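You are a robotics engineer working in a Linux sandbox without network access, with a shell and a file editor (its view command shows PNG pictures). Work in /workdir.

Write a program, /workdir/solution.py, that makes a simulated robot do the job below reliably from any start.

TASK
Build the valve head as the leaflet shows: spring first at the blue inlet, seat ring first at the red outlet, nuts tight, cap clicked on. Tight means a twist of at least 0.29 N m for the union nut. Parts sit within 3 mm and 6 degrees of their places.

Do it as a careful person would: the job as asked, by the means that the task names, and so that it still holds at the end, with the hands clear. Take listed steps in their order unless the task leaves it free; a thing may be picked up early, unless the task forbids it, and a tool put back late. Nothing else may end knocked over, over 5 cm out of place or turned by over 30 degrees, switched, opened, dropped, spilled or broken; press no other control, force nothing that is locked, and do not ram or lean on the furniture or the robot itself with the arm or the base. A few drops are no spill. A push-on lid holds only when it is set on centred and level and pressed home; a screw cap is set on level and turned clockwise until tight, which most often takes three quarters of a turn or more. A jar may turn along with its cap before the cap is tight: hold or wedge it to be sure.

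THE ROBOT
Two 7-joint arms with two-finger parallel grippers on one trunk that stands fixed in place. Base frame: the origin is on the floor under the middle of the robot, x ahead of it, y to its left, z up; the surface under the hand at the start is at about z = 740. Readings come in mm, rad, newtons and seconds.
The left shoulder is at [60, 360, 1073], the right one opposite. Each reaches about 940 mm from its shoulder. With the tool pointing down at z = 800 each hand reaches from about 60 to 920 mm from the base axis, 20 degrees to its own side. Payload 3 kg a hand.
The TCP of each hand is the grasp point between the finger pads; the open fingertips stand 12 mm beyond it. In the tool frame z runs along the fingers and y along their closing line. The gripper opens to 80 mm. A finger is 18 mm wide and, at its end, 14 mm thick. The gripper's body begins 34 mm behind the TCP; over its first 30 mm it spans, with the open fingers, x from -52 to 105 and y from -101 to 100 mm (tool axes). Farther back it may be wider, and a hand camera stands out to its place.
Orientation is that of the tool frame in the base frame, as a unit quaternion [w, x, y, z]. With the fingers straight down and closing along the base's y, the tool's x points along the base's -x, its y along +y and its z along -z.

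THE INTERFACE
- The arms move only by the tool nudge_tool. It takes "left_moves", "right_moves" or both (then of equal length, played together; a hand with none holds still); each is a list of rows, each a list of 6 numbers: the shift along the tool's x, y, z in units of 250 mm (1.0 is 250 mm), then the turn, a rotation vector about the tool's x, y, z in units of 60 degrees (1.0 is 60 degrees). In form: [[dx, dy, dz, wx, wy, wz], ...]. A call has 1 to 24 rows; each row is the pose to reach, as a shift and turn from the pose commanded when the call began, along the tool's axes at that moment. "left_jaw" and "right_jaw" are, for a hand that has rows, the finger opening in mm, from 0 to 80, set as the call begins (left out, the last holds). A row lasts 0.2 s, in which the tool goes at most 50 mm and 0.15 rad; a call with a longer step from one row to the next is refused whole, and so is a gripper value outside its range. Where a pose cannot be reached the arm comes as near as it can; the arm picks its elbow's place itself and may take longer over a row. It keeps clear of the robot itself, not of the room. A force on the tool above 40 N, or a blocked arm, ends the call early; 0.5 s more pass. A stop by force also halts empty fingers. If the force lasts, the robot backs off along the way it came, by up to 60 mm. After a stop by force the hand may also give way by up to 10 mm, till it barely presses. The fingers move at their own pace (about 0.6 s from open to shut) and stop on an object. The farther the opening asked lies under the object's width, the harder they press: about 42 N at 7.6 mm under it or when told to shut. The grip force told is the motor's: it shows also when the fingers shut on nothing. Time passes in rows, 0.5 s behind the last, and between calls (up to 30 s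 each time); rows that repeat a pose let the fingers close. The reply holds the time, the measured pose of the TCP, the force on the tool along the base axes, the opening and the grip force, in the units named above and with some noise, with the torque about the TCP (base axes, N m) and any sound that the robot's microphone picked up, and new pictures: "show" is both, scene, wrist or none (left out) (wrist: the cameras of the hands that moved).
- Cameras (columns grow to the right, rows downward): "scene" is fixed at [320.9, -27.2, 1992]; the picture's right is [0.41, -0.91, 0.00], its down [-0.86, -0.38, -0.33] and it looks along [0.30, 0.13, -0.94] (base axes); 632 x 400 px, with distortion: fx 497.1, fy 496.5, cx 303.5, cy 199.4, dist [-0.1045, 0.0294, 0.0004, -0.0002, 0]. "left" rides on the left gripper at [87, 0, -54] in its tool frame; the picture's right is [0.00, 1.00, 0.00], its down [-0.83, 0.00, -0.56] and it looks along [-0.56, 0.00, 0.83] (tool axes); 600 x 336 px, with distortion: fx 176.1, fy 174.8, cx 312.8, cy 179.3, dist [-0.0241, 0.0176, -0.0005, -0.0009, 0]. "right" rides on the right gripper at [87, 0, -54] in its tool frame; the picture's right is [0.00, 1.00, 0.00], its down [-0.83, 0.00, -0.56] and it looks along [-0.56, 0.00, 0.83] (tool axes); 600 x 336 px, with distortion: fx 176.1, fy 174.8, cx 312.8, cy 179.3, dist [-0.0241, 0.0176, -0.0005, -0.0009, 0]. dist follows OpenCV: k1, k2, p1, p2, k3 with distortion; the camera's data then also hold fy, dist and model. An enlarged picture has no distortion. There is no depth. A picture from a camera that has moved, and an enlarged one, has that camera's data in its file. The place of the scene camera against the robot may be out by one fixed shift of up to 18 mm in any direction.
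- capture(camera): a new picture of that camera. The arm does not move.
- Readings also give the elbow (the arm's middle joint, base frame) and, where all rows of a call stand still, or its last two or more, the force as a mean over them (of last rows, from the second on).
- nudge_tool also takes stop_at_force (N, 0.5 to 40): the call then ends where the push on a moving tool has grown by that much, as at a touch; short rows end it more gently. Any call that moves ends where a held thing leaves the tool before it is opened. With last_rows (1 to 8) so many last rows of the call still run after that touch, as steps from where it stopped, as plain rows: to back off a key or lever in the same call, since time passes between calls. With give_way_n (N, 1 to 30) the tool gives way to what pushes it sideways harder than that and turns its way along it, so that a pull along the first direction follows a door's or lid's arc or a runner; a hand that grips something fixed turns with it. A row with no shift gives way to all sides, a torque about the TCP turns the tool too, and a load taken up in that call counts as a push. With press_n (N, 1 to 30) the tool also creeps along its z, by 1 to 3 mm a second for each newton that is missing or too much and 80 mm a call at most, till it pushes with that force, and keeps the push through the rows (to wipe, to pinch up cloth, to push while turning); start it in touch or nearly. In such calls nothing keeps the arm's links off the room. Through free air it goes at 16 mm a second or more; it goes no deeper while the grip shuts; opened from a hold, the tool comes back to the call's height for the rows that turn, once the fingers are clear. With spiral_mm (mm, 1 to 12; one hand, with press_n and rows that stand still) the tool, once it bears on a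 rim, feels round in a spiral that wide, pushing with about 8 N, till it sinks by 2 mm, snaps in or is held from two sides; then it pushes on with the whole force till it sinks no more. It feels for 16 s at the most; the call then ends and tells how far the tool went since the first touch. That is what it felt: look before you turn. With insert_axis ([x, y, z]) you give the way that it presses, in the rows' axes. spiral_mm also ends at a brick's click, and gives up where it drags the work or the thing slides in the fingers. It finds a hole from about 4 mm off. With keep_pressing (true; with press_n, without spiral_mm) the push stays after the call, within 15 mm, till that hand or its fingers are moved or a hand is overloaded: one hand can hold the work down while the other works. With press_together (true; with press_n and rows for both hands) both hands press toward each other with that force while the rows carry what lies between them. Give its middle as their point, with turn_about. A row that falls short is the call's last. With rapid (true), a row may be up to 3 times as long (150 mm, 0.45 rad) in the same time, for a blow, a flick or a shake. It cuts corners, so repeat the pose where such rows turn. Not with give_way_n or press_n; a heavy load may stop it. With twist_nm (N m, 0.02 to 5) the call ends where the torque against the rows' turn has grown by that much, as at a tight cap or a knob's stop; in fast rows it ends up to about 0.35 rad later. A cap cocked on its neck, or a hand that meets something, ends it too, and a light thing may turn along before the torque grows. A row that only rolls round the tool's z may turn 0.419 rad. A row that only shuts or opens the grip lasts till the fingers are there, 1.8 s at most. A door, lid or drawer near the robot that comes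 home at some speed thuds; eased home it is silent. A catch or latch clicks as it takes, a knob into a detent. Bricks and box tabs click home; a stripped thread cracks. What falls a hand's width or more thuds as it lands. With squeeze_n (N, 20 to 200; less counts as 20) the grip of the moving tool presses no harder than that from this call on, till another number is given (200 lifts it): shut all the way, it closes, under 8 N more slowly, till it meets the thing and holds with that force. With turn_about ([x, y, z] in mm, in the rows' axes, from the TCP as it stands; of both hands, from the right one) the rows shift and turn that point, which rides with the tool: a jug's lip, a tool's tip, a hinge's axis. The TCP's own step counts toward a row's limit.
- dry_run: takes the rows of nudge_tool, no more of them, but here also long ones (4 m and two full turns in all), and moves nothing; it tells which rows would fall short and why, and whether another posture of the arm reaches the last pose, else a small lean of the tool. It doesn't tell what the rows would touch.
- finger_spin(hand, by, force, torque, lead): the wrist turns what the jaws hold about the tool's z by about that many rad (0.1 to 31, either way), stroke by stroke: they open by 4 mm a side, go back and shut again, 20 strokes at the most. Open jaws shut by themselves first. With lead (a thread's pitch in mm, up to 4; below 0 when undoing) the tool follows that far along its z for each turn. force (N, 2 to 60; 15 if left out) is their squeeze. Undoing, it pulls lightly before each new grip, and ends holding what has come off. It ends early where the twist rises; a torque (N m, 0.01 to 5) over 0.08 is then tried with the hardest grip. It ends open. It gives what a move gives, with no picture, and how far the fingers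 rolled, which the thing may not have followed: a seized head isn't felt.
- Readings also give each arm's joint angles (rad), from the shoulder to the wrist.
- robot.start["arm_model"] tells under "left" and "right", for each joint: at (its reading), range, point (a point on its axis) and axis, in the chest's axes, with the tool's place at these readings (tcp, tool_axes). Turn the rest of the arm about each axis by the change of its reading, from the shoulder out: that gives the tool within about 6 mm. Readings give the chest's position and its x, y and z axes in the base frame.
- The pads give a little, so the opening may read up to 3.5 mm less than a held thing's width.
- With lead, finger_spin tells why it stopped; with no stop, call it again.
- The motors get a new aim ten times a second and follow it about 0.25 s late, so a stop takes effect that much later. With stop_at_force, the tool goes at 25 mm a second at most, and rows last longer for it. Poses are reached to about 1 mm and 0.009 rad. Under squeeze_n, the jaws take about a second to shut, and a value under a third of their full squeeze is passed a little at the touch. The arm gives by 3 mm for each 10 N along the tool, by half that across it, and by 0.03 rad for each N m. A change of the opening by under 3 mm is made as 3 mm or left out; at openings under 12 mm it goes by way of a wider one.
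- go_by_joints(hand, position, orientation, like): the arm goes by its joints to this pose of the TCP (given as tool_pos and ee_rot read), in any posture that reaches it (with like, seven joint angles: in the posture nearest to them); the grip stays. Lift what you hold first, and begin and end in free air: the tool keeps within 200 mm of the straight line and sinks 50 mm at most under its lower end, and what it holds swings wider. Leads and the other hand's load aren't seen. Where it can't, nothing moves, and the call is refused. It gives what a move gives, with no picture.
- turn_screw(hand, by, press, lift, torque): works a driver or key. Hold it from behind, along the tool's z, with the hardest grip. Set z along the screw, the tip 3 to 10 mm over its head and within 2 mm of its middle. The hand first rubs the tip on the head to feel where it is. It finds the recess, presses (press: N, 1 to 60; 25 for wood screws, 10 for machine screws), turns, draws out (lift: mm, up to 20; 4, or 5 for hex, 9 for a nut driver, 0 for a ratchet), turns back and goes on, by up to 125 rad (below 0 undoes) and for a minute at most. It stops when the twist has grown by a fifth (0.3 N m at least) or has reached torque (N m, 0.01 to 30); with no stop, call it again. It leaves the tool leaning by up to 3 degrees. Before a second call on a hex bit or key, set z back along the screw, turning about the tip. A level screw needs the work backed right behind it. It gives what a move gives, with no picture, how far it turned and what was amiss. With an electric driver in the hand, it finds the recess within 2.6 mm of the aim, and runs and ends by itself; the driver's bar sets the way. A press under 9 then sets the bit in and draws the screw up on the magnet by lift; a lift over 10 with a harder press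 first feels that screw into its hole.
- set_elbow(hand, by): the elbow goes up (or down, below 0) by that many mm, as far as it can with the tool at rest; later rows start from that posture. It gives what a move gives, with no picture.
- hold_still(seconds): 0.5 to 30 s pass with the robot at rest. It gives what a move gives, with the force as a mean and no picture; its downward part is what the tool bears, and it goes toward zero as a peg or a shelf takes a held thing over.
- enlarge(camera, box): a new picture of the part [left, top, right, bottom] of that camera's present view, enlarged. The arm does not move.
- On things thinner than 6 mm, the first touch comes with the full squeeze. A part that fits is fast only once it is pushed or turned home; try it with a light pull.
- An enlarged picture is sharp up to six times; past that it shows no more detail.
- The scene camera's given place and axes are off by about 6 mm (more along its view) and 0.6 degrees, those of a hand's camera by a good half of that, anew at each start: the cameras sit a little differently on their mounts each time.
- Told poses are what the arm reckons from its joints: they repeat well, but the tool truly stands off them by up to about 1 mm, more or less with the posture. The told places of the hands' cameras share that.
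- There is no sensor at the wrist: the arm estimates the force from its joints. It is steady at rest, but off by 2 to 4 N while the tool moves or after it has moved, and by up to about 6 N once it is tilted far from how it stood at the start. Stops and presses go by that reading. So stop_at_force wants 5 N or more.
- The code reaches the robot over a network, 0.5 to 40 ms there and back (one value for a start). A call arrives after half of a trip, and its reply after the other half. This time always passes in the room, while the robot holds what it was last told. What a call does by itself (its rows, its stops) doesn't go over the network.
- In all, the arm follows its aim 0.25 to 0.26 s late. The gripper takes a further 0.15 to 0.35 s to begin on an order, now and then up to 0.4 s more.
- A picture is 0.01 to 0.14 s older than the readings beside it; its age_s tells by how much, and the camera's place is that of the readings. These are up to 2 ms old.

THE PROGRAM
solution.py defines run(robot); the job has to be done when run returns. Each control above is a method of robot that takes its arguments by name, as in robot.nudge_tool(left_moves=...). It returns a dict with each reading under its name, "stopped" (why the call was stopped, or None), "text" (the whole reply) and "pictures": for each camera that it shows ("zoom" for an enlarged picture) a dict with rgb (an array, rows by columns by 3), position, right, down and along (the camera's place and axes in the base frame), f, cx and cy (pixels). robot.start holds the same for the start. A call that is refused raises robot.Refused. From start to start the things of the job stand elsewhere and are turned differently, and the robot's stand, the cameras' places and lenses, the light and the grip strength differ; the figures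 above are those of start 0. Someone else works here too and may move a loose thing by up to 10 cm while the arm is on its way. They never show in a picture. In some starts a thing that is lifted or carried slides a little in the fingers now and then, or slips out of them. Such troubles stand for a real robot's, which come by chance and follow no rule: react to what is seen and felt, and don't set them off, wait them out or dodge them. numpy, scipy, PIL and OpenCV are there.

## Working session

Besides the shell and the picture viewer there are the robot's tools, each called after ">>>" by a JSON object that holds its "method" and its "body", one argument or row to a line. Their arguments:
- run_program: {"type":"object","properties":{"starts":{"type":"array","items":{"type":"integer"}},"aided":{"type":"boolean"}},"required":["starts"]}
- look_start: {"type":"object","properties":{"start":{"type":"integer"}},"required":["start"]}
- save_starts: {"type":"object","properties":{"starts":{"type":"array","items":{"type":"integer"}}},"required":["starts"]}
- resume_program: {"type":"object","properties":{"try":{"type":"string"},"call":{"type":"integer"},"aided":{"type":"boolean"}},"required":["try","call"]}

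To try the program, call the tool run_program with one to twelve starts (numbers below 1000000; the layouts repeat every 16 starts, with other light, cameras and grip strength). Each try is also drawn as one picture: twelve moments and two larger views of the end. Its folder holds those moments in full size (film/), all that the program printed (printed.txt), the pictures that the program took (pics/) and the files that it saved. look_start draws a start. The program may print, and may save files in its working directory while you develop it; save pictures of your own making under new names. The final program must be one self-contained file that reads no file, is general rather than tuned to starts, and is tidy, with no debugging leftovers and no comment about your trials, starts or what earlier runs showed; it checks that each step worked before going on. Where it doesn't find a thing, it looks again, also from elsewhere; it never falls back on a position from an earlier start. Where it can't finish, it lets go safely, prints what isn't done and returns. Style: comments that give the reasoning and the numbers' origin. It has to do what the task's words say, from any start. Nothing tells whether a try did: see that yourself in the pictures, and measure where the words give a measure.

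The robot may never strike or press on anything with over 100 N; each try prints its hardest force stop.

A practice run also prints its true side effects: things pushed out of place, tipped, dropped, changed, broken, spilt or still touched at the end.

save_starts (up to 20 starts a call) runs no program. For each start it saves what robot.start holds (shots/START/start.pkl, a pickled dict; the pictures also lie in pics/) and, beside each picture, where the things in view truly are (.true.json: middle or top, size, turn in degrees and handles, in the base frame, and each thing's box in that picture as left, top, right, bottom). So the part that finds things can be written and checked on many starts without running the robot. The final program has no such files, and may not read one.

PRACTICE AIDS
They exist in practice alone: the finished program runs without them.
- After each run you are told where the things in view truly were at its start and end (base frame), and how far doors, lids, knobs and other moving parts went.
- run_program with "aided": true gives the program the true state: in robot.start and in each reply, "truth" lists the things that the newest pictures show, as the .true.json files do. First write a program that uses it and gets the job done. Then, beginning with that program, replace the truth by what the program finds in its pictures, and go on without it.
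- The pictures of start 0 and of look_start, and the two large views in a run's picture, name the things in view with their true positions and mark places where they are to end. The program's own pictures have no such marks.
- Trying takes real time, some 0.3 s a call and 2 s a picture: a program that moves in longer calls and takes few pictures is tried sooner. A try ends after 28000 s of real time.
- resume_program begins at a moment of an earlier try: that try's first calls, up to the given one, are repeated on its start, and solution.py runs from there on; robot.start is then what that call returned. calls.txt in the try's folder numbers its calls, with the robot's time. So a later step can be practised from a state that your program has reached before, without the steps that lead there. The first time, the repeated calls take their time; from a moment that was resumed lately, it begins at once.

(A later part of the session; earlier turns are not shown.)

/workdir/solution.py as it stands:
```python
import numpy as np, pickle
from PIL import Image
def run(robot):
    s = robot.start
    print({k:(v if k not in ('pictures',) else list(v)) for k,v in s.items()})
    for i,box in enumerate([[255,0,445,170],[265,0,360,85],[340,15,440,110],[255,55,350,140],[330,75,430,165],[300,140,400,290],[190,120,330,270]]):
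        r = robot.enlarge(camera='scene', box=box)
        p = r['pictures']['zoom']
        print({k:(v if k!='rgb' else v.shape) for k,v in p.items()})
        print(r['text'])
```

View /workdir/pics/leaf.png

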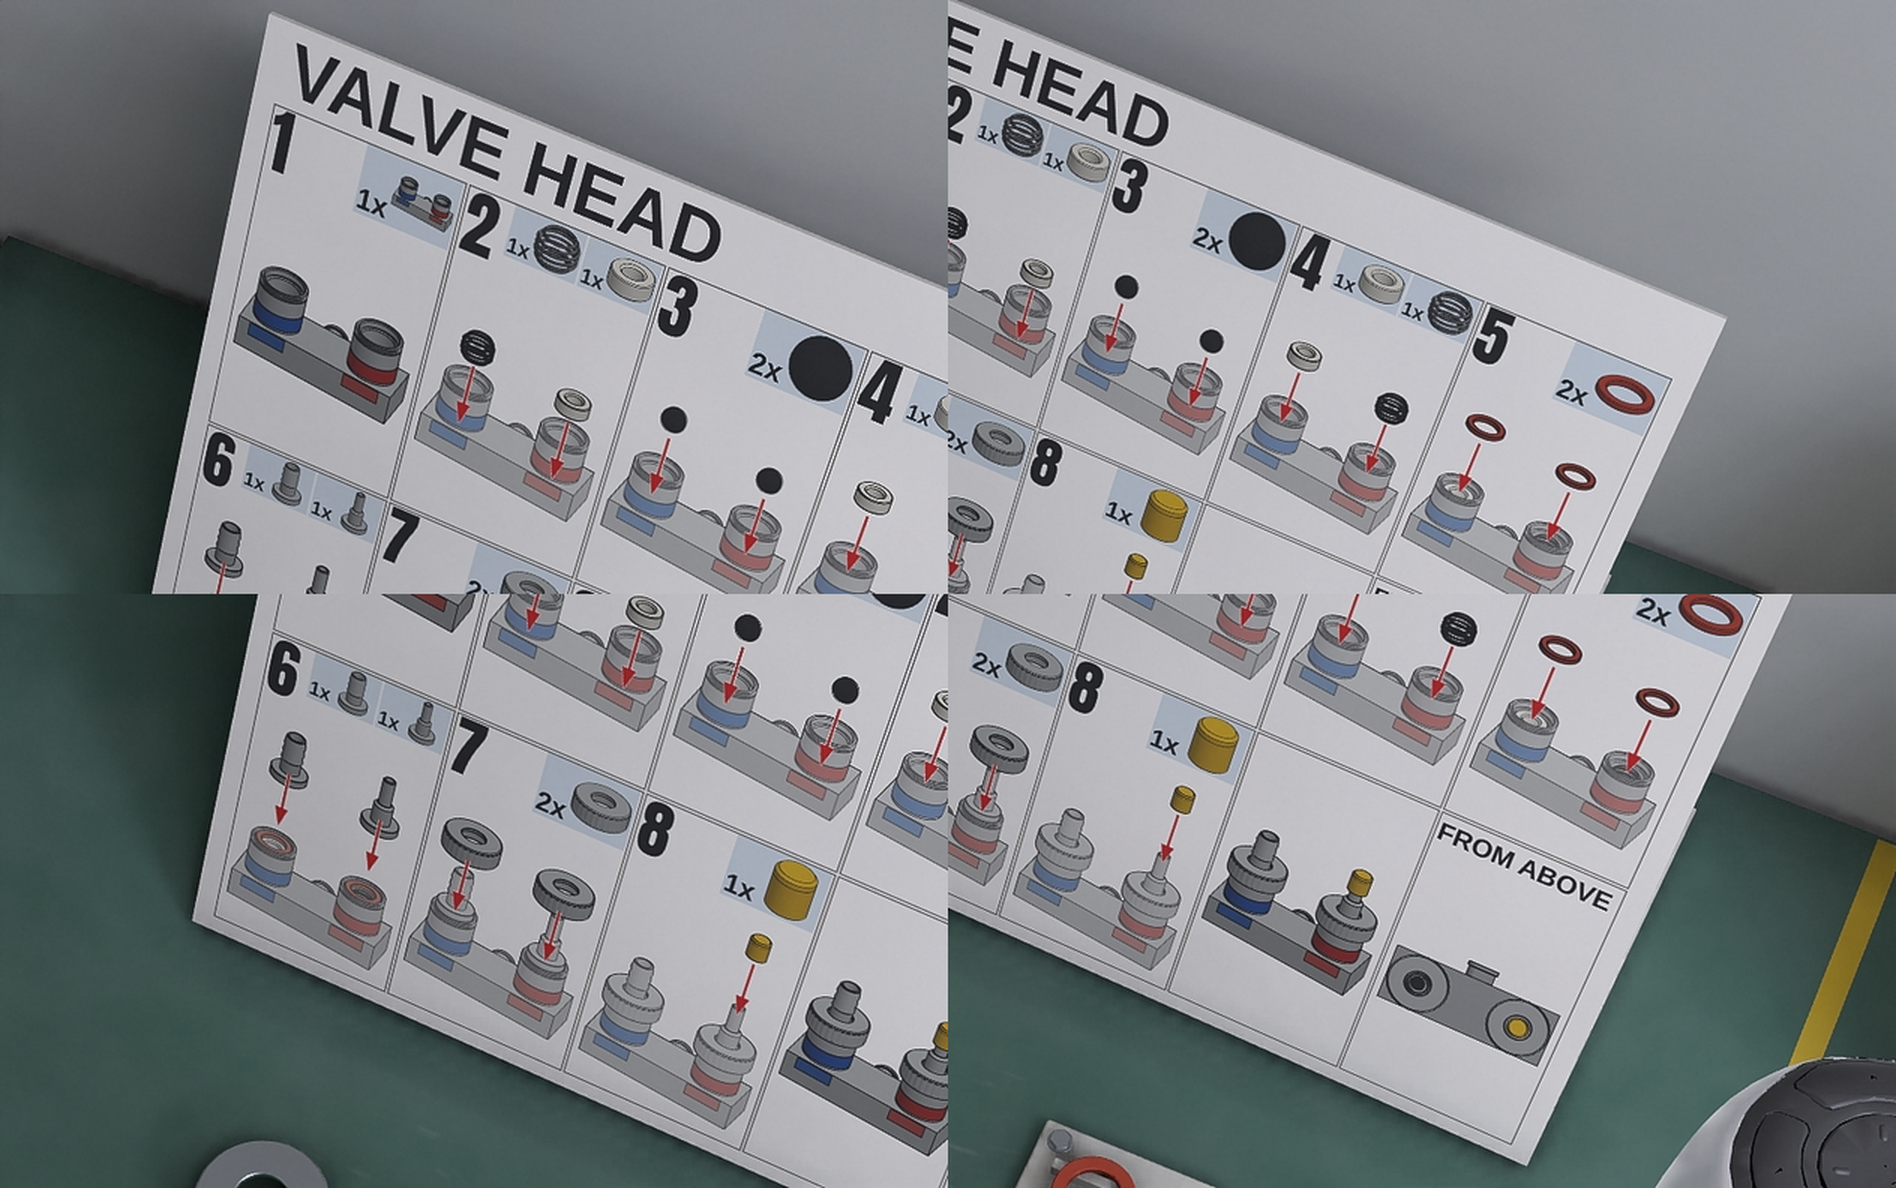

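View /workdir/pics/all0.png

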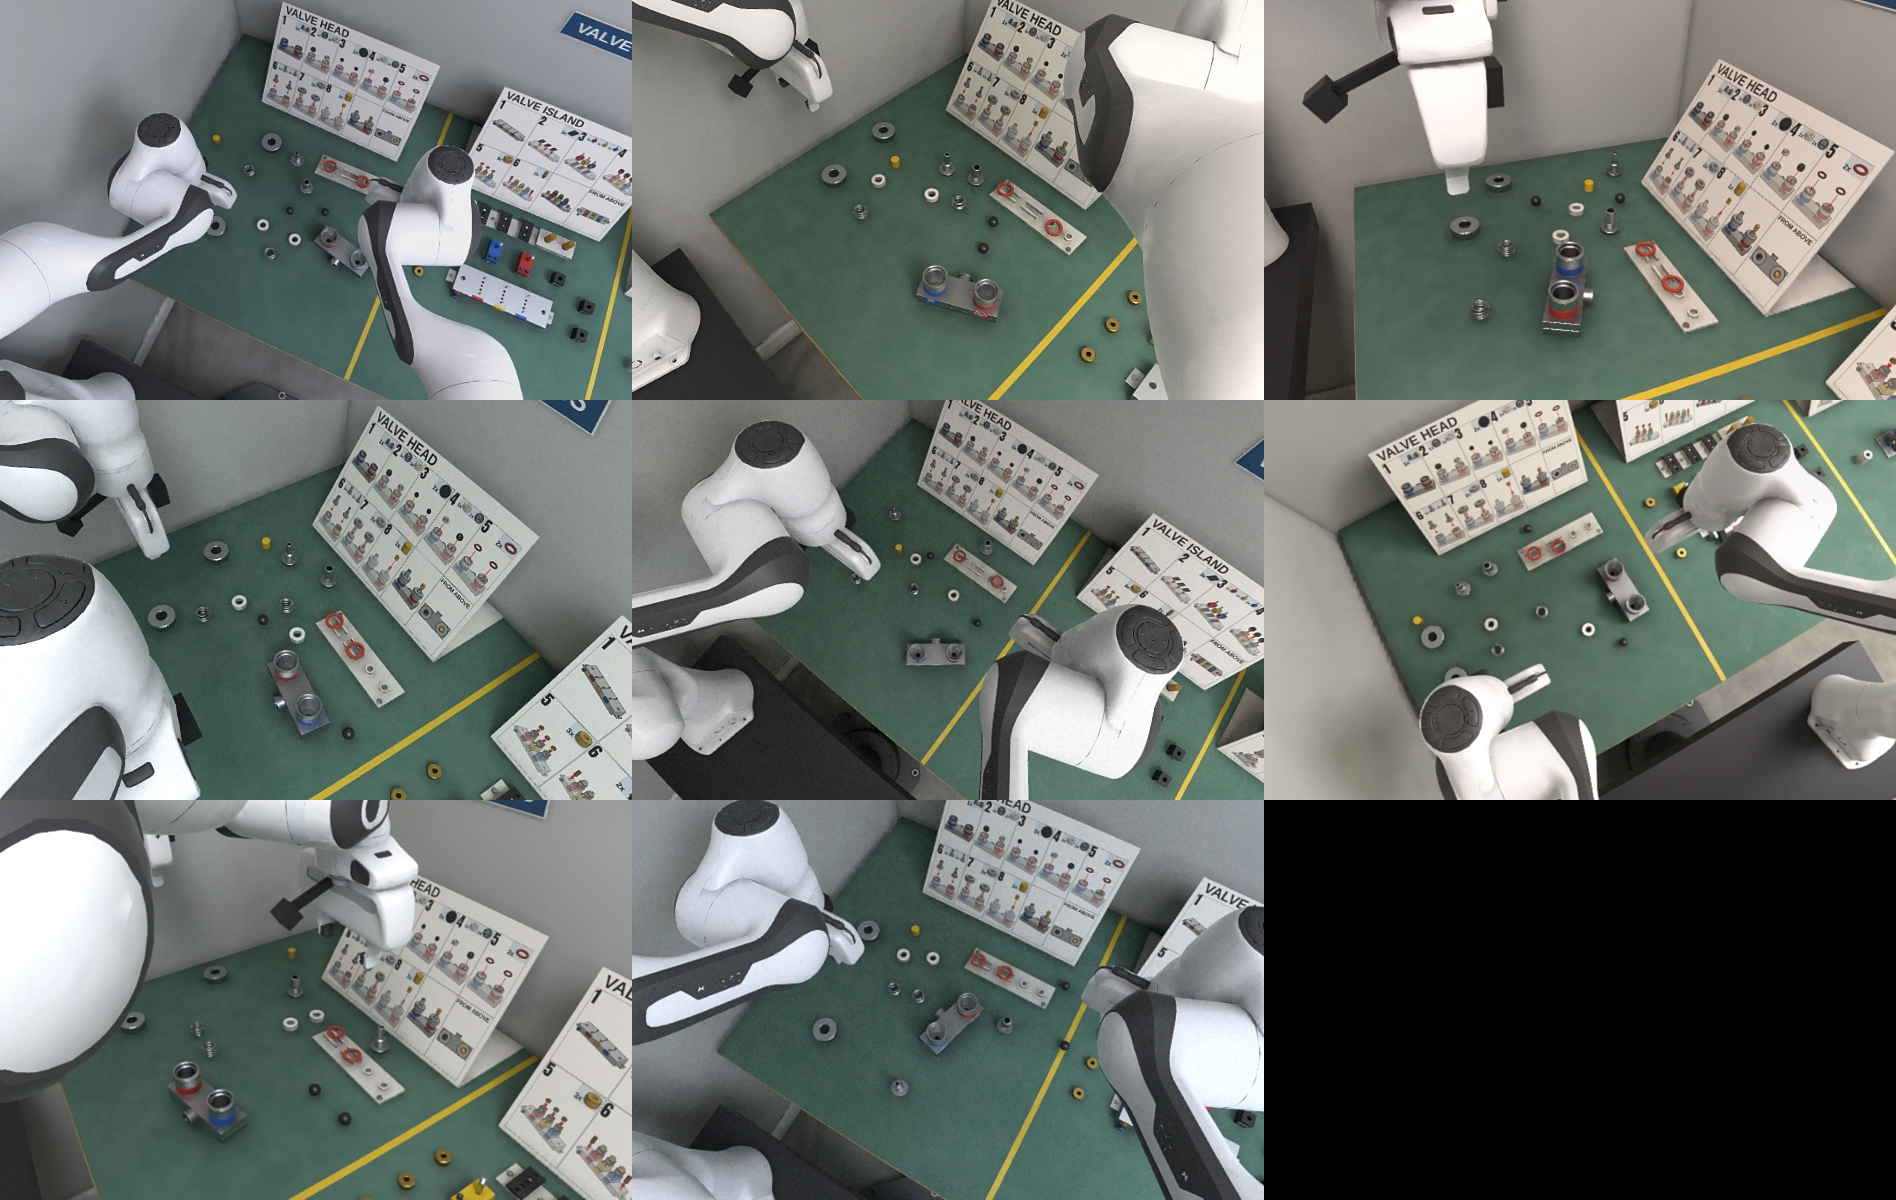

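View /workdir/pics/all1.png

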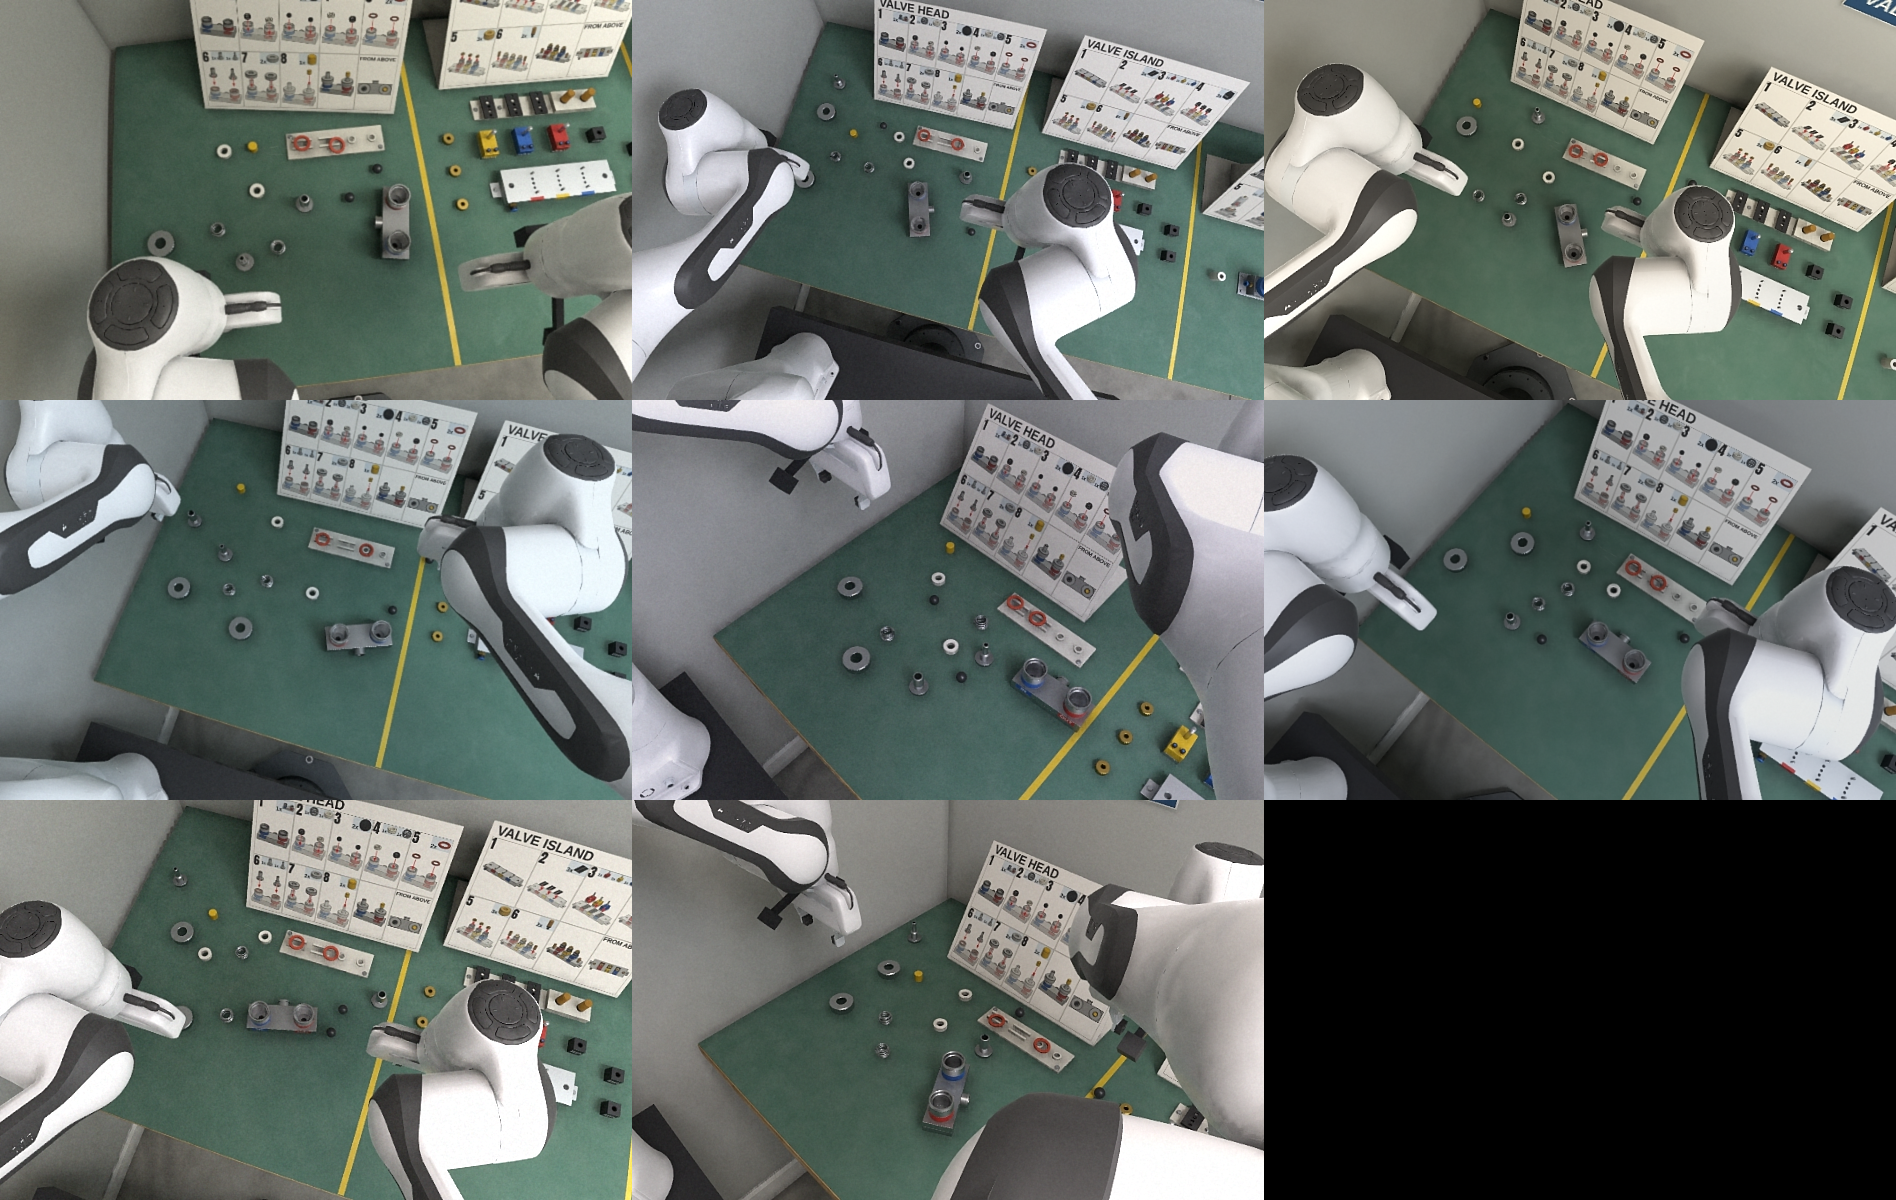

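>>> {"method": "look_start", "body": {
  "start": 5
}}

```text
clock: 0.0
left_tool_pos: [464.7, 306.0, 995.9]
left_ee_rot: [0.0, 0.0, 1.0, 0.0]
left_ft_force: [0.0, 0.0, 0.0]
left_torque: [0.0, 0.0, 0.0]
left_finger_gap: 80.0
left_grip_force: 0.2
left_joint angles: [0.049, -0.318, 0.086, 2.621, 0.035, 0.838, 0.105]
left_elbow: [38.9, 354.1, 1399.0]
right_tool_pos: [566.3, -142.5, 1018.5]
right_ee_rot: [0.0, 0.0, 1.0, 0.0]
right_ft_force: [0.0, 0.0, 0.0]
right_torque: [0.0, 0.0, 0.0]
right_finger_gap: 80.0
right_grip_force: 0.1
right_joint angles: [0.319, 0.065, 0.087, 2.129, -0.007, 0.948, 0.41]
right_elbow: [154.8, -321.0, 1383.0]
chest position: [-0.1, 0.1, 1072.8]
chest axes: [[1.0, 0.0004, 0.0], [-0.0004, 1.0, 0.0], [0.0, 0.0, 1.0]]
pictures: runs/003_start5/pics/000_scene.png, runs/003_start5/pics/000_right.png, runs/003_start5/pics/000_left.png
```

```bash
mkdir -p /workdir/dev && cd /workdir/dev; cat > base.py <<'EOF'
import numpy as np, pickle, time, cv2
from scipy.spatial.transform import Rotation as Rot
DOWN = np.diag([-1.0, 1.0, -1.0])
def rz(a): return Rot.from_rotvec([0,0,a]).as_matrix()
def ry(a): return Rot.from_rotvec([0,a,0]).as_matrix()
def ori(yaw=0.0, tilt=0.0):
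    # tilt>0: fingers lean forward (away from camera side)
    return rz(np.radians(yaw)) @ ry(-np.radians(tilt)) @ DOWN
def qmat(q): return Rot.from_quat([q[1],q[2],q[3],q[0]]).as_matrix()
class Bot:
    def __init__(s, robot):
        s.r = robot; s.last = robot.start; s.shots=[]
    def pose(s,h):
        return np.array(s.last[h+'_tool_pos'],float), qmat(s.last[h+'_ee_rot'])
    def call(s,name,**k):
        t=time.time()
        r=getattr(s.r,name)(**k)
        if 'left_tool_pos' in r: s.last=r
        s.dt=time.time()-t
        return r
    def move(s,h,p=None,R=None,jaw=None,step=40,hold=0,**k):
        p0,R0=s.pose(h)
        p=p0 if p is None else np.array(p,float); R=R0 if R is None else R
        d=R0.T@(p-p0); w=Rot.from_matrix(R0.T@R).as_rotvec()
        n=int(max(1,np.ceil(np.linalg.norm(d)/step),np.ceil(np.linalg.norm(w)/0.14)))
        if n+hold>24:
            f=(24-hold)/n*0.99
            s.move(h,p0+f*(p-p0),R0@Rot.from_rotvec(w*f).as_matrix(),jaw,step,0,**k)
            return s.move(h,p,R,jaw,step,hold,**k)
        rows=[list(np.r_[d*i/n/250,w*i/n/(np.pi/3)]) for i in range(1,n+1)]
        rows+= [rows[-1]]*hold
        a={h+'_moves':[[float(v) for v in r] for r in rows]}
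        if jaw is not None: a[h+'_jaw']=jaw
        r=s.call('nudge_tool',**a,**k)
        p1,R1=s.pose(h)
        print(f"move {h} t={r['clock']:.1f} real {s.dt:.1f} err {np.round(p1-p,2)} ang {np.degrees(Rot.from_matrix(R1@R.T).as_rotvec()).round(2)} gap {r[h+'_finger_gap']} gf {r[h+'_grip_force']} F {r[h+'_ft_force']} stop {r['stopped']}")
        return r
    def shot(s,h,box=None,tag='',cam=None):
        cam=cam or h
        r=s.call('capture',camera=cam) if box is None else s.call('enlarge',camera=cam,box=[float(b) for b in box])
        pic=r['pictures'][cam if box is None else 'zoom']
        s.shots.append(dict(pic=pic,tag=tag,hand=h,cam=cam,box=box,state={k:v for k,v in s.last.items() if k not in('pictures','arm_model')},truth=r.get('truth')))
        print('shot',len(s.shots)-1,tag,f'real {s.dt:.1f}',{k:v for k,v in pic.items() if k in('f','cx','cy')},pic['rgb'].shape)
        return pic
    def save(s): pickle.dump(s.shots,open('shots.pkl','wb'))
    def project(s,h,X):
        p,R=s.pose(h)
        c=R.T@(np.array(X,float)-p)-np.array([87,0,-54.])
        u=np.array([c[1],c@[-.828,0,-.561],c@[-.561,0,.828]])
        return 312.8+176.1*u[0]/u[2],179.3+174.8*u[1]/u[2],u[2]
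    def zoom_at(s,h,X,rad,tag=''):
        u,v,z=s.project(h,X); r=176*rad/z
        return s.shot(h,[max(0,u-r),max(0,v-r),min(600,u+r),min(336,v+r)],tag)
EOF
cat > e1.py <<'EOF'
def run(robot):
    b=Bot(robot)
    T=robot.start['truth']
    def th(n,i=0): return np.array([t['centre'] for t in T if t['name']==n][i])
    b.move('right',[450,-350,1050])
    h='left'
    body=th('valve head body')
    ax=np.array([np.cos(np.radians(76)),np.sin(np.radians(76)),0])
    for nm,X in [('port+',body+48*ax+[0,0,33]),('port-',body-48*ax+[0,0,33])]:
        b.move(h,X+[87,0,70],ori())
        b.move(h,X+[87,0,70],ori())
        print(b.last['text'])
        b.shot(h,tag=nm); b.zoom_at(h,X,30,nm)
        b.move(h,X+[0,0,40],ori())
        b.shot(h,tag=nm); b.zoom_at(h,X-[0,0,15],40,nm)
    for nm,i in [('valve spring',0),('seat ring',0),('valve ball',1),('barbed hose tail',0),('union nut',0),('filling nozzle',0),('nozzle cap',0),('red gasket',0)]:
        X=th(nm,i)
        p,_=b.pose(h); b.move(h,[p[0],p[1],900])
        tgt=np.array([X[0]-20,X[1],835 if X[1]<300 else 800])
        b.move(h,[tgt[0],tgt[1],900]); b.move(h,tgt)
        b.zoom_at(h,X,32,nm)
    b.shot(h,tag='last')
    b.save()
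EOF
cat base.py e1.py > ../solution.py
```

```text
(no output)
```

>>> {"method": "run_program", "body": {
  "starts": [0],
  "aided": true
}}

```text
start 0: the program ran to its end; ended at 39 s after 48 calls; force stops 0; side effects: none; picture: runs/004_start0/film.png
truly, at the start (base frame, mm): valve head body middle [628.0, -9.0, 773.0], turned 76.0 degrees; valve spring middle [554.0, 158.0, 750.0], turned 79.0 degrees; valve ball middle [714.0, 74.0, 751.0], turned -16.0 degrees; seat ring middle [615.0, 116.0, 746.0], turned -62.0 degrees; red gasket middle [837.0, 112.0, 756.0], turned -90.0 degrees; seat ring middle [616.0, 207.0, 746.0], turned 94.0 degrees; valve ball middle [680.0, 159.0, 751.0], turned 5.0 degrees; valve spring middle [739.0, 308.0, 750.0], turned -90.0 degrees; red gasket middle [832.0, 15.0, 755.0], turned -99.0 degrees; barbed hose tail middle [759.0, 147.0, 762.0], turned -56.0 degrees; filling nozzle middle [820.0, 202.0, 767.0], turned 100.0 degrees; union nut middle [561.0, 318.0, 749.0], turned 1.0 degrees; union nut middle [838.0, 287.0, 749.0], turned 31.0 degrees; nozzle cap middle [786.0, 433.0, 750.0], turned -148.0 degrees; coil nut middle [667.0, -207.0, 746.0], turned -90.0 degrees; coil nut middle [742.0, -207.0, 746.0], turned -90.0 degrees
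truly, at the end (base frame, mm): valve head body middle [628.0, -9.0, 773.0], turned 76.0 degrees; valve spring middle [554.0, 158.0, 750.0], turned 79.0 degrees; valve ball middle [714.0, 74.0, 751.0], turned -16.0 degrees; seat ring middle [615.0, 116.0, 746.0], turned -62.0 degrees; red gasket middle [837.0, 112.0, 756.0], turned -90.0 degrees; seat ring middle [616.0, 207.0, 746.0], turned 94.0 degrees; valve ball middle [680.0, 159.0, 751.0], turned 5.0 degrees; valve spring middle [739.0, 308.0, 750.0], turned -90.0 degrees; red gasket middle [832.0, 15.0, 755.0], turned -99.0 degrees; barbed hose tail middle [759.0, 147.0, 762.0], turned -56.0 degrees; filling nozzle middle [820.0, 202.0, 767.0], turned 100.0 degrees; union nut middle [561.0, 318.0, 749.0], turned 1.0 degrees; union nut middle [838.0, 287.0, 749.0], turned 31.0 degrees; nozzle cap middle [786.0, 433.0, 750.0], turned -148.0 degrees; valve head leaflet middle [1035.0, 158.0, 873.0], turned -92.0 degrees; coil nut middle [817.0, -207.0, 746.0], turned -90.0 degrees
2 err [ 0.3 -0.2  0.6] ang [-0.11  0.23  0.  ] gap 80.0 gf 0.1 F [-2.4, -0.5, 0.5] stop None
move left t=18.6 real 0.2 err [-0.2 -0.3 -0.7] ang [ 0.11 -0.11 -0.  ] gap 80.0 gf 0.1 F [-1.5, 0.1, 1.1] stop None
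shot 10 valve ball real 0.3 {'f': 895.5, 'cx': 297.9, 'cy': 104.5} (332, 600, 3)
move left t=19.5 real 0.2 err [0.2 0.8 0.2] ang [ 0.   -0.11  0.11] gap 80.0 gf 0.1 F [-1.9, -1.6, -0.5] stop None
move left t=20.4 real 0.2 err [-0.3  0.1 -0.2] ang [ 0.11  0.34 -0.11] gap 80.0 gf 0.1 F [-2.0, -1.8, 0.9] stop None
move left t=21.3 real 0.2 err [ 1.  -1.1  0.9] ang [-0.11 -0.34 -0.  ] gap 80.0 gf 0.1 F [-0.6, -0.9, 0.3] stop None
shot 11 barbed hose tail real 0.4 {'f': 849.3, 'cx': 293.6, 'cy': 83.1} (332, 600, 3)
move left t=22.3 real 0.2 err [-0.9  0.6 -1.3] ang [0.   0.11 0.11] gap 80.0 gf 0.1 F [-1.0, -0.1, 1.3] stop None
move left t=24.3 real 0.4 err [-0.1  0.1 -0.2] ang [-0.11 -0.11  0.  ] gap 80.0 gf 0.1 F [-2.6, 0.0, 1.3] stop None
move left t=25.4 real 0.2 err [ 0.5 -0.1 -0.2] ang [ 0.11  0.11 -0.  ] gap 80.0 gf 0.1 F [-3.7, -1.1, 0.7] stop None
shot 12 union nut real 0.3 {'f': 751.9, 'cx': 298.9, 'cy': 13.5} (332, 600, 3)
move left t=26.6 real 0.2 err [-0.7  0.6 -0.1] ang [-0.   -0.11 -0.11] gap 80.0 gf 0.0 F [-0.9, -0.9, -2.1] stop None
move left t=28.7 real 0.5 err [0.7 0.1 0.8] ang [0.   0.23 0.11] gap 80.0 gf 0.0 F [-2.1, 0.6, 0.3] stop None
move left t=29.6 real 0.2 err [ 0.5 -0.2  0.6] ang [-0.11 -0.34  0.  ] gap 80.0 gf 0.0 F [-1.7, 0.1, 1.7] stop None
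shot 13 filling nozzle real 2.0 {'f': 828.7, 'cx': 298.0, 'cy': 66.0} (332, 600, 3)
move left t=30.5 real 0.2 err [-0.4 -0.3 -1.4] ang [-0.    0.    0.11] gap 80.0 gf 0.1 F [-2.9, -2.1, -0.7] stop None
move left t=32.2 real 0.3 err [0.5 0.1 0.8] ang [-0.23 -0.   -0.23] gap 80.0 gf 0.0 F [0.6, -2.7, -0.5] stop None
move left t=33.3 real 0.4 err [ 0.6  0.9 -0.1] ang [0.23 0.   0.11] gap 80.0 gf 0.0 F [-1.4, -1.3, 0.9] stop None
shot 14 nozzle cap real 0.4 {'f': 747.5, 'cx': 303.8, 'cy': 12.5} (332, 600, 3)
move left t=34.5 real 0.2 err [-0.7  0.1 -0.6] ang [0. 0. 0.] gap 80.0 gf 0.1 F [-2.5, -0.4, -0.1] stop None
move left t=37.5 real 0.5 err [0.4 1.3 1. ] ang [-0.    0.    0.11] gap 80.0 gf 0.0 F [-1.5, 0.3, -0.6] stop None
move left t=39.2 real 0.4 err [ 0.3 -1.2  0.1] ang [ 0.   -0.   -0.11] gap 80.0 gf 0.1 F [-1.2, 0.4, -0.1] stop None
shot 15 red gasket real 0.3 {'f': 875.5, 'cx': 292.8, 'cy': 96.0} (332, 600, 3)
shot 16 last real 0.4 {'f': 176.1, 'cx': 312.8, 'cy': 179.3} (336, 600, 3)
```

```bash
cd /workdir; ls runs/004_start0; head -c 2500 runs/004_start0/printed.txt; cat > dev/mont.py <<'EOF'
import sys,pickle,numpy as np
from PIL import Image, ImageDraw
def mont(ims,out,cols=3,scale=1,labels=None):
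    w=max(i.shape[1] for i in ims); h=max(i.shape[0] for i in ims)
    rows=(len(ims)+cols-1)//cols
    W=Image.new('RGB',(w*cols,h*rows))
    d=ImageDraw.Draw(W)
    for k,im in enumerate(ims):
        W.paste(Image.fromarray(im),((k%cols)*w,(k//cols)*h))
        if labels: d.text(((k%cols)*w+3,(k//cols)*h+3),str(labels[k]),fill=(255,255,0))
    if scale!=1: W=W.resize((int(W.width*scale),int(W.height*scale)),Image.LANCZOS)
    W.save(out)
if __name__=='__main__':
    S=pickle.load(open(sys.argv[1]+'/shots.pkl','rb'))
    idx=eval(sys.argv[2]); cols=int(sys.argv[3]) if len(sys.argv)>3 else 3
    sc=float(sys.argv[4]) if len(sys.argv)>4 else 1
    mont([S[i]['pic']['rgb'] for i in idx],'/workdir/pics/m.png',cols,sc,[f"{i} {S[i]['tag']}" for i in idx])
EOF
python3 dev/mont.py runs/004_start0 "[0,1,3,5,7,8,9,10,11,12,13,14,15,16,6]"
```

```text
calls.txt
film
film.png
pics
printed.txt
shots.pkl
solution.py
move right t=2.3 real 0.4 err [-0.2  0.3 -0.6] ang [ 0.23 -0.23  0.  ] gap 80.0 gf 0.0 F [0.5, 0.7, -2.0] stop None
move left t=4.6 real 0.4 err [-0.31  0.13  0.2 ] ang [0.23 0.23 0.11] gap 80.0 gf 0.0 F [-1.4, 0.6, 1.0] stop None
move left t=5.3 real 0.1 err [ 0.09  0.03 -0.6 ] ang [-0.34 -0.11 -0.11] gap 80.0 gf 0.0 F [-1.3, -0.9, 0.8] stop None
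clock: 5.3
left_tool_pos: [726.7, 37.6, 875.4]
left_ee_rot: [0.001, 0.001, 1.0, -0.003]
left_ft_force: [-1.3, -0.9, 0.8]
left_torque: [0.13, 0.01, 0.01]
left_finger_gap: 80.0
left_grip_force: 0.0
left_joint angles: [0.36, 0.824, 0.122, 1.344, -0.101, 0.977, 0.499]
left_elbow: [326.0, 248.9, 1228.0]
right_tool_pos: [449.7, -349.4, 1049.8]
right_ee_rot: [0.0, 0.0, 1.0, 0.0]
right_ft_force: [0.1, 0.1, -1.1]
right_torque: [-0.08, 0.17, -0.03]
right_finger_gap: 80.0
right_grip_force: 0.1
right_joint angles: [0.119, -0.463, -0.087, 2.597, -0.045, 1.005, 0.065]
right_elbow: [-5.9, -375.1, 1392.1]
left joints allow a turn about the tool's z of: [4.538, -1.745]
chest position: [-0.1, -0.0, 1073.0]
chest axes: [[1.0, 0.0, 0.0], [0.0, 1.0, 0.0001], [0.0, -0.0001, 1.0]]
shot 0 port+ real 0.6 {'f': 176.1, 'cx': 312.8, 'cy': 179.3} (336, 600, 3)
shot 1 port+ real 0.3 {'f': 556.4, 'cx': 298.3, 'cy': 546.0} (332, 600, 3)
move left t=6.5 real 0.2 err [-0.01 -0.07 -0.1 ] ang [ 0.   -0.23  0.  ] gap 80.0 gf 0.0 F [-0.2, -1.5, 0.3] stop None
shot 2 port+ real 0.4 {'f': 176.1, 'cx': 312.8, 'cy': 179.3} (336, 600, 3)
shot 3 port+ real 0.3 {'f': 569.4, 'cx': 299.3, 'cy': 121.1} (332, 600, 3)
move left t=7.7 real 0.2 err [-0.39  0.37 -0.1 ] ang [0.23 0.11 0.  ] gap 80.0 gf 0.1 F [-2.5, 1.6, 1.5] stop None
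move left t=8.4 real 0.1 err [ 0.61 -0.43 -0.6 ] ang [0.11 0.   0.  ] gap 80.0 gf 0.0 F [-2.5, 0.4, 0.3] stop None
clock: 8.4
left_tool_pos: [704.0, -56.0, 875.4]
left_ee_rot: [0.0, 0.0, 1.0, 0.001]
left_ft_force: [-2.5, 0.4, 0.3]
left_torque: [0.02, -0.07, 0.08]
left_finger_gap: 80.0
left_grip_force: 0.0
left_joint angles: [0.494, 0.935, 0.126, 1.141, -0.115, 1.072, 0.623]
left_elbow: [322.1, 207.0, 1195.2]
right_tool_pos: [449.7, -349.4, 1049.8]
right_ee_rot: [0.0, 0.0, 1.0, 0.0]
right_ft_force: [-0.1, 0.2, -0.5]
right_torque: [-0.08, 0.13, 0.05]
right_finger_gap: 80.0
right_grip_force: 0.1
right_joint angles: [0.119, -0.463, -0.087, 2.597, -0.045, 1.005, 0.065]
right_elbow: [-5.9, -375.1, 1392.1]
left joints allow a turn about the tool's z of: [4.538, -1.571]
chest position: [-0.2, 0.1, 1073.0]
chest axes: [[1.0, 0.0, 0.0001], [0.0,
```

View /workdir/pics/m.png

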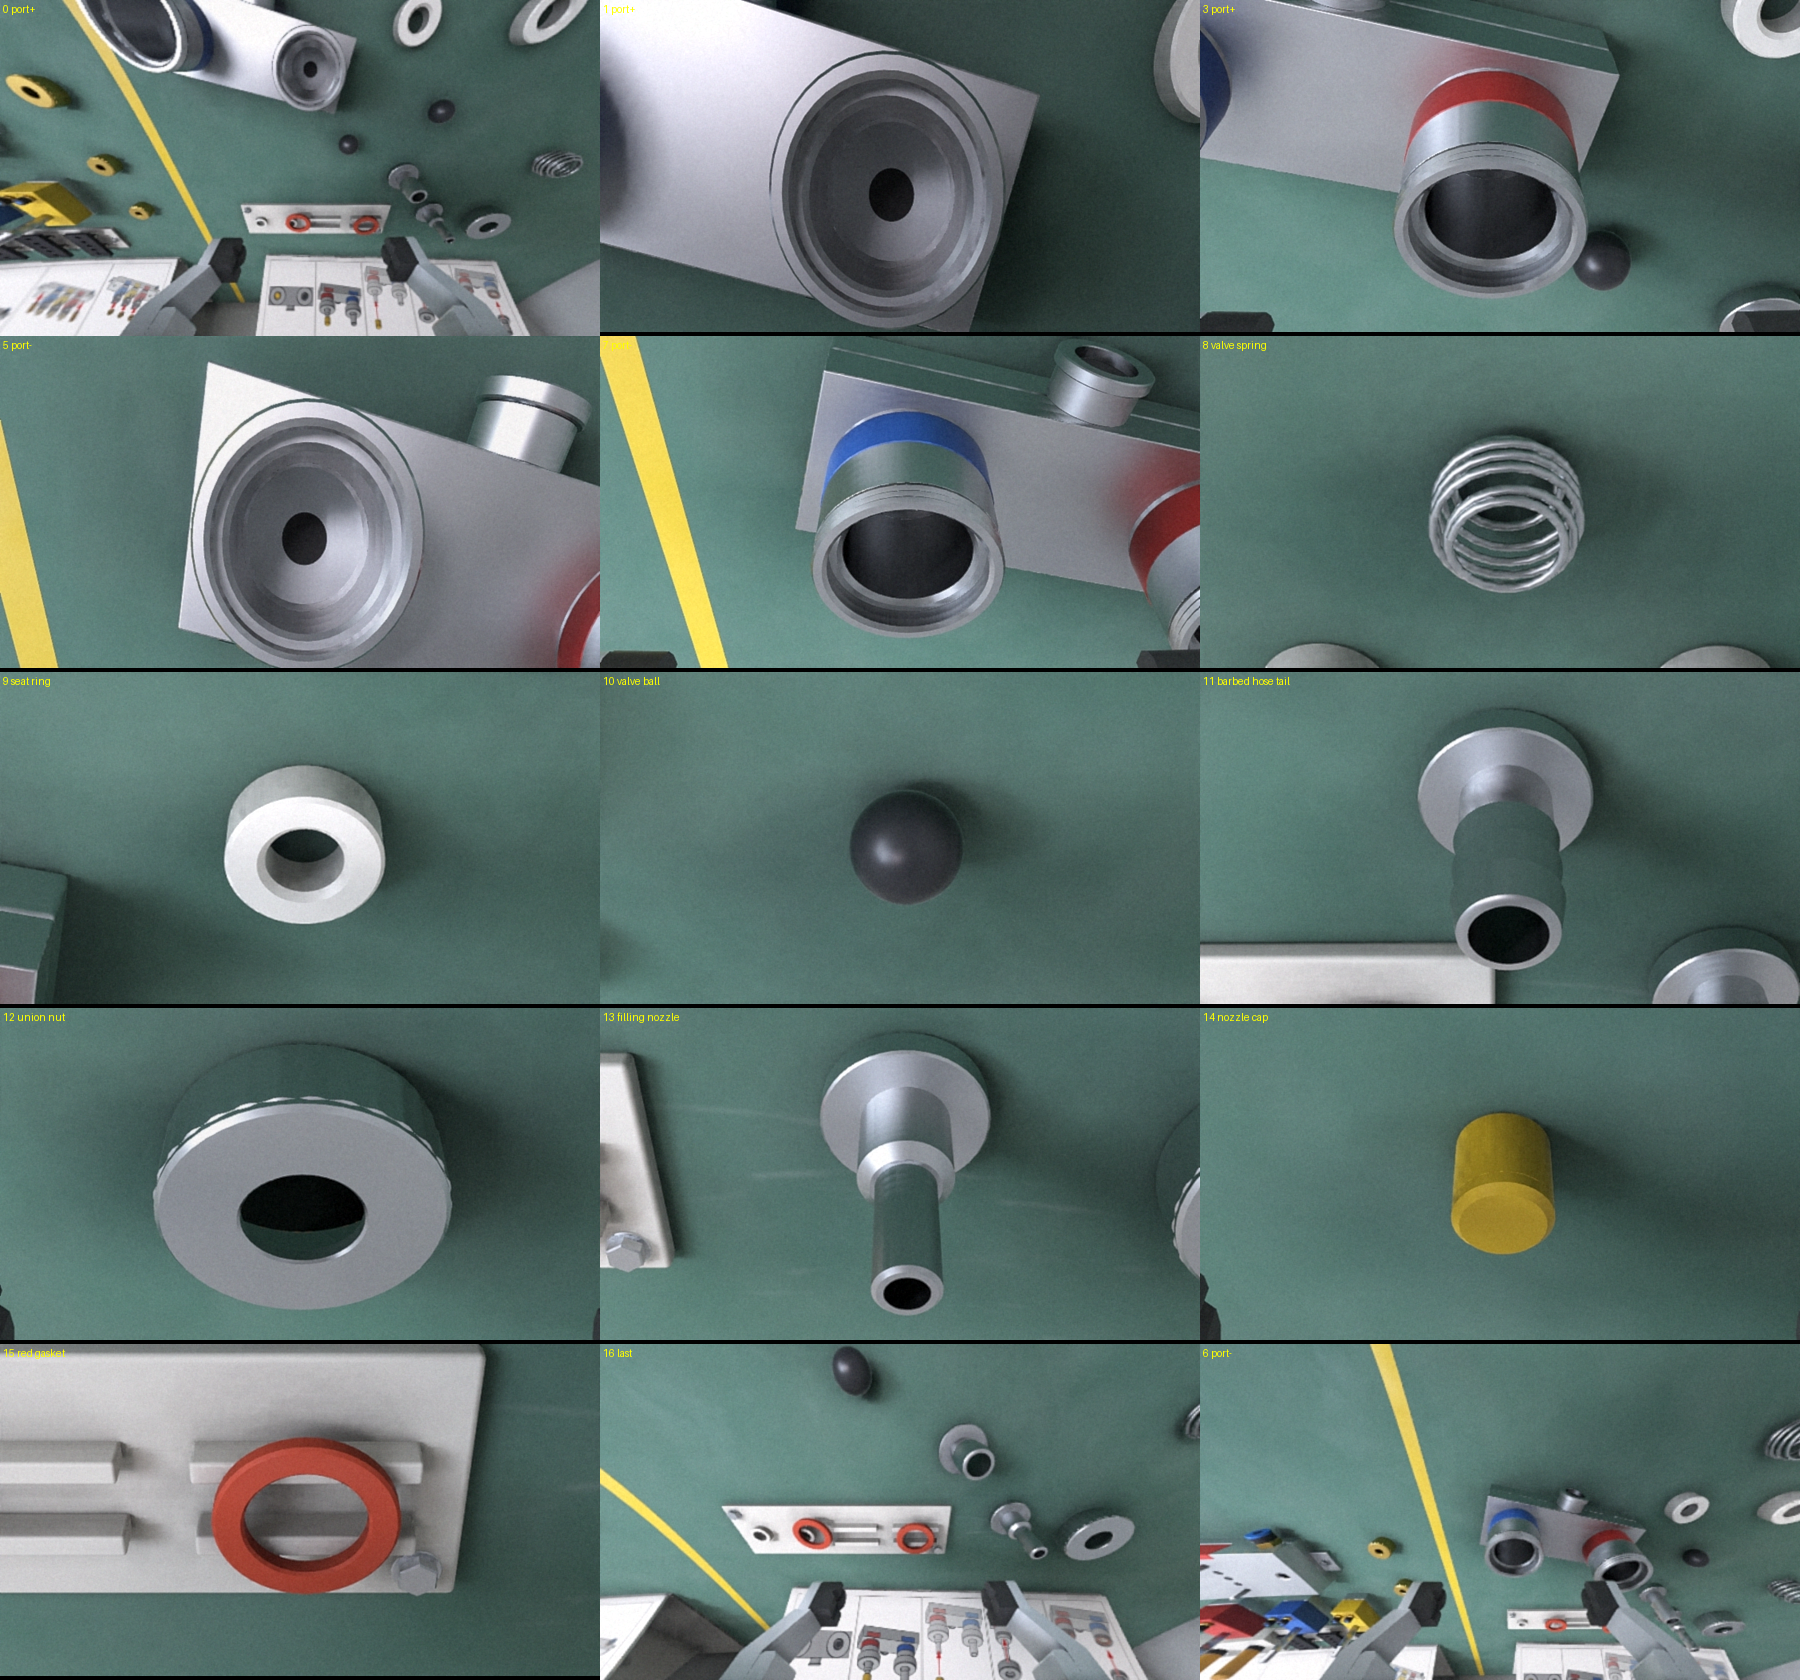

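```bash
cd /workdir/dev; cat > e2.py <<'EOF'
def run(robot):
    b=Bot(robot)
    h='left'
    b.move('right',[450,-350,1050])
    b.move(h,[500,200,900],ori())
    def pr(t):
        r=b.last; print(t,r['clock'],r['left_tool_pos'],r['left_ee_rot'],r['left_ft_force'],r['left_joint angles'])
    for i in range(4):
        b.call('hold_still',seconds=0.5); pr('hold')
    for i in range(6):
        b.call('nudge_tool',left_moves=[[0,0,0,0,0,0]]); pr('zero')
    for i in range(4):
        b.call('nudge_tool',left_moves=[[0,0,0,0,0,0]]*6); pr('zero6')
    for i in range(8):
        b.call('nudge_tool',left_moves=[[0.3/250,0,0,0,0,0]]*2); pr('x0.3')
    for i in range(4):
        b.call('nudge_tool',left_moves=[[0,(-1)**i*20/250,0,0,0,0]]); pr('y20')
        b.call('hold_still',seconds=1.0); pr('hold')
    b.move(h,[420,250,850],ori(0,-25))
    for g in (80,50,30,10,0):
        b.move(h,jaw=g,hold=4)
        b.shot(h,[312.8-g/2*1.7-35,225,312.8+g/2*1.7+35,295],f'gap{g}')
    b.shot(h,[200,225,270,295],'none')
    b.move(h,jaw=80,hold=4)
    b.shot(h,[200,225,270,295],'L')
    b.shot(h,[360,225,430,295],'R')
    # look at left hand with the right camera
    b.move(h,[520,150,1000],ori())
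    b.move('right',[500,-150,1000],ori(90,56))
    b.shot('right',tag='hand'); b.shot('right',[180,40,440,300],tag='hand')
    b.move(h,[520,150,1000],ori(-90))
    b.shot('right',tag='hand'); b.shot('right',[180,40,440,300],tag='hand')
    b.move(h,[520,150,1000],ori(0))
    b.move(h,[520,150,1000],ori(90))
    b.shot('right',tag='hand'); b.shot('right',[180,40,440,300],tag='hand')
    b.save()
EOF
cat base.py e2.py > ../solution.py
```

```text
(no output)
```

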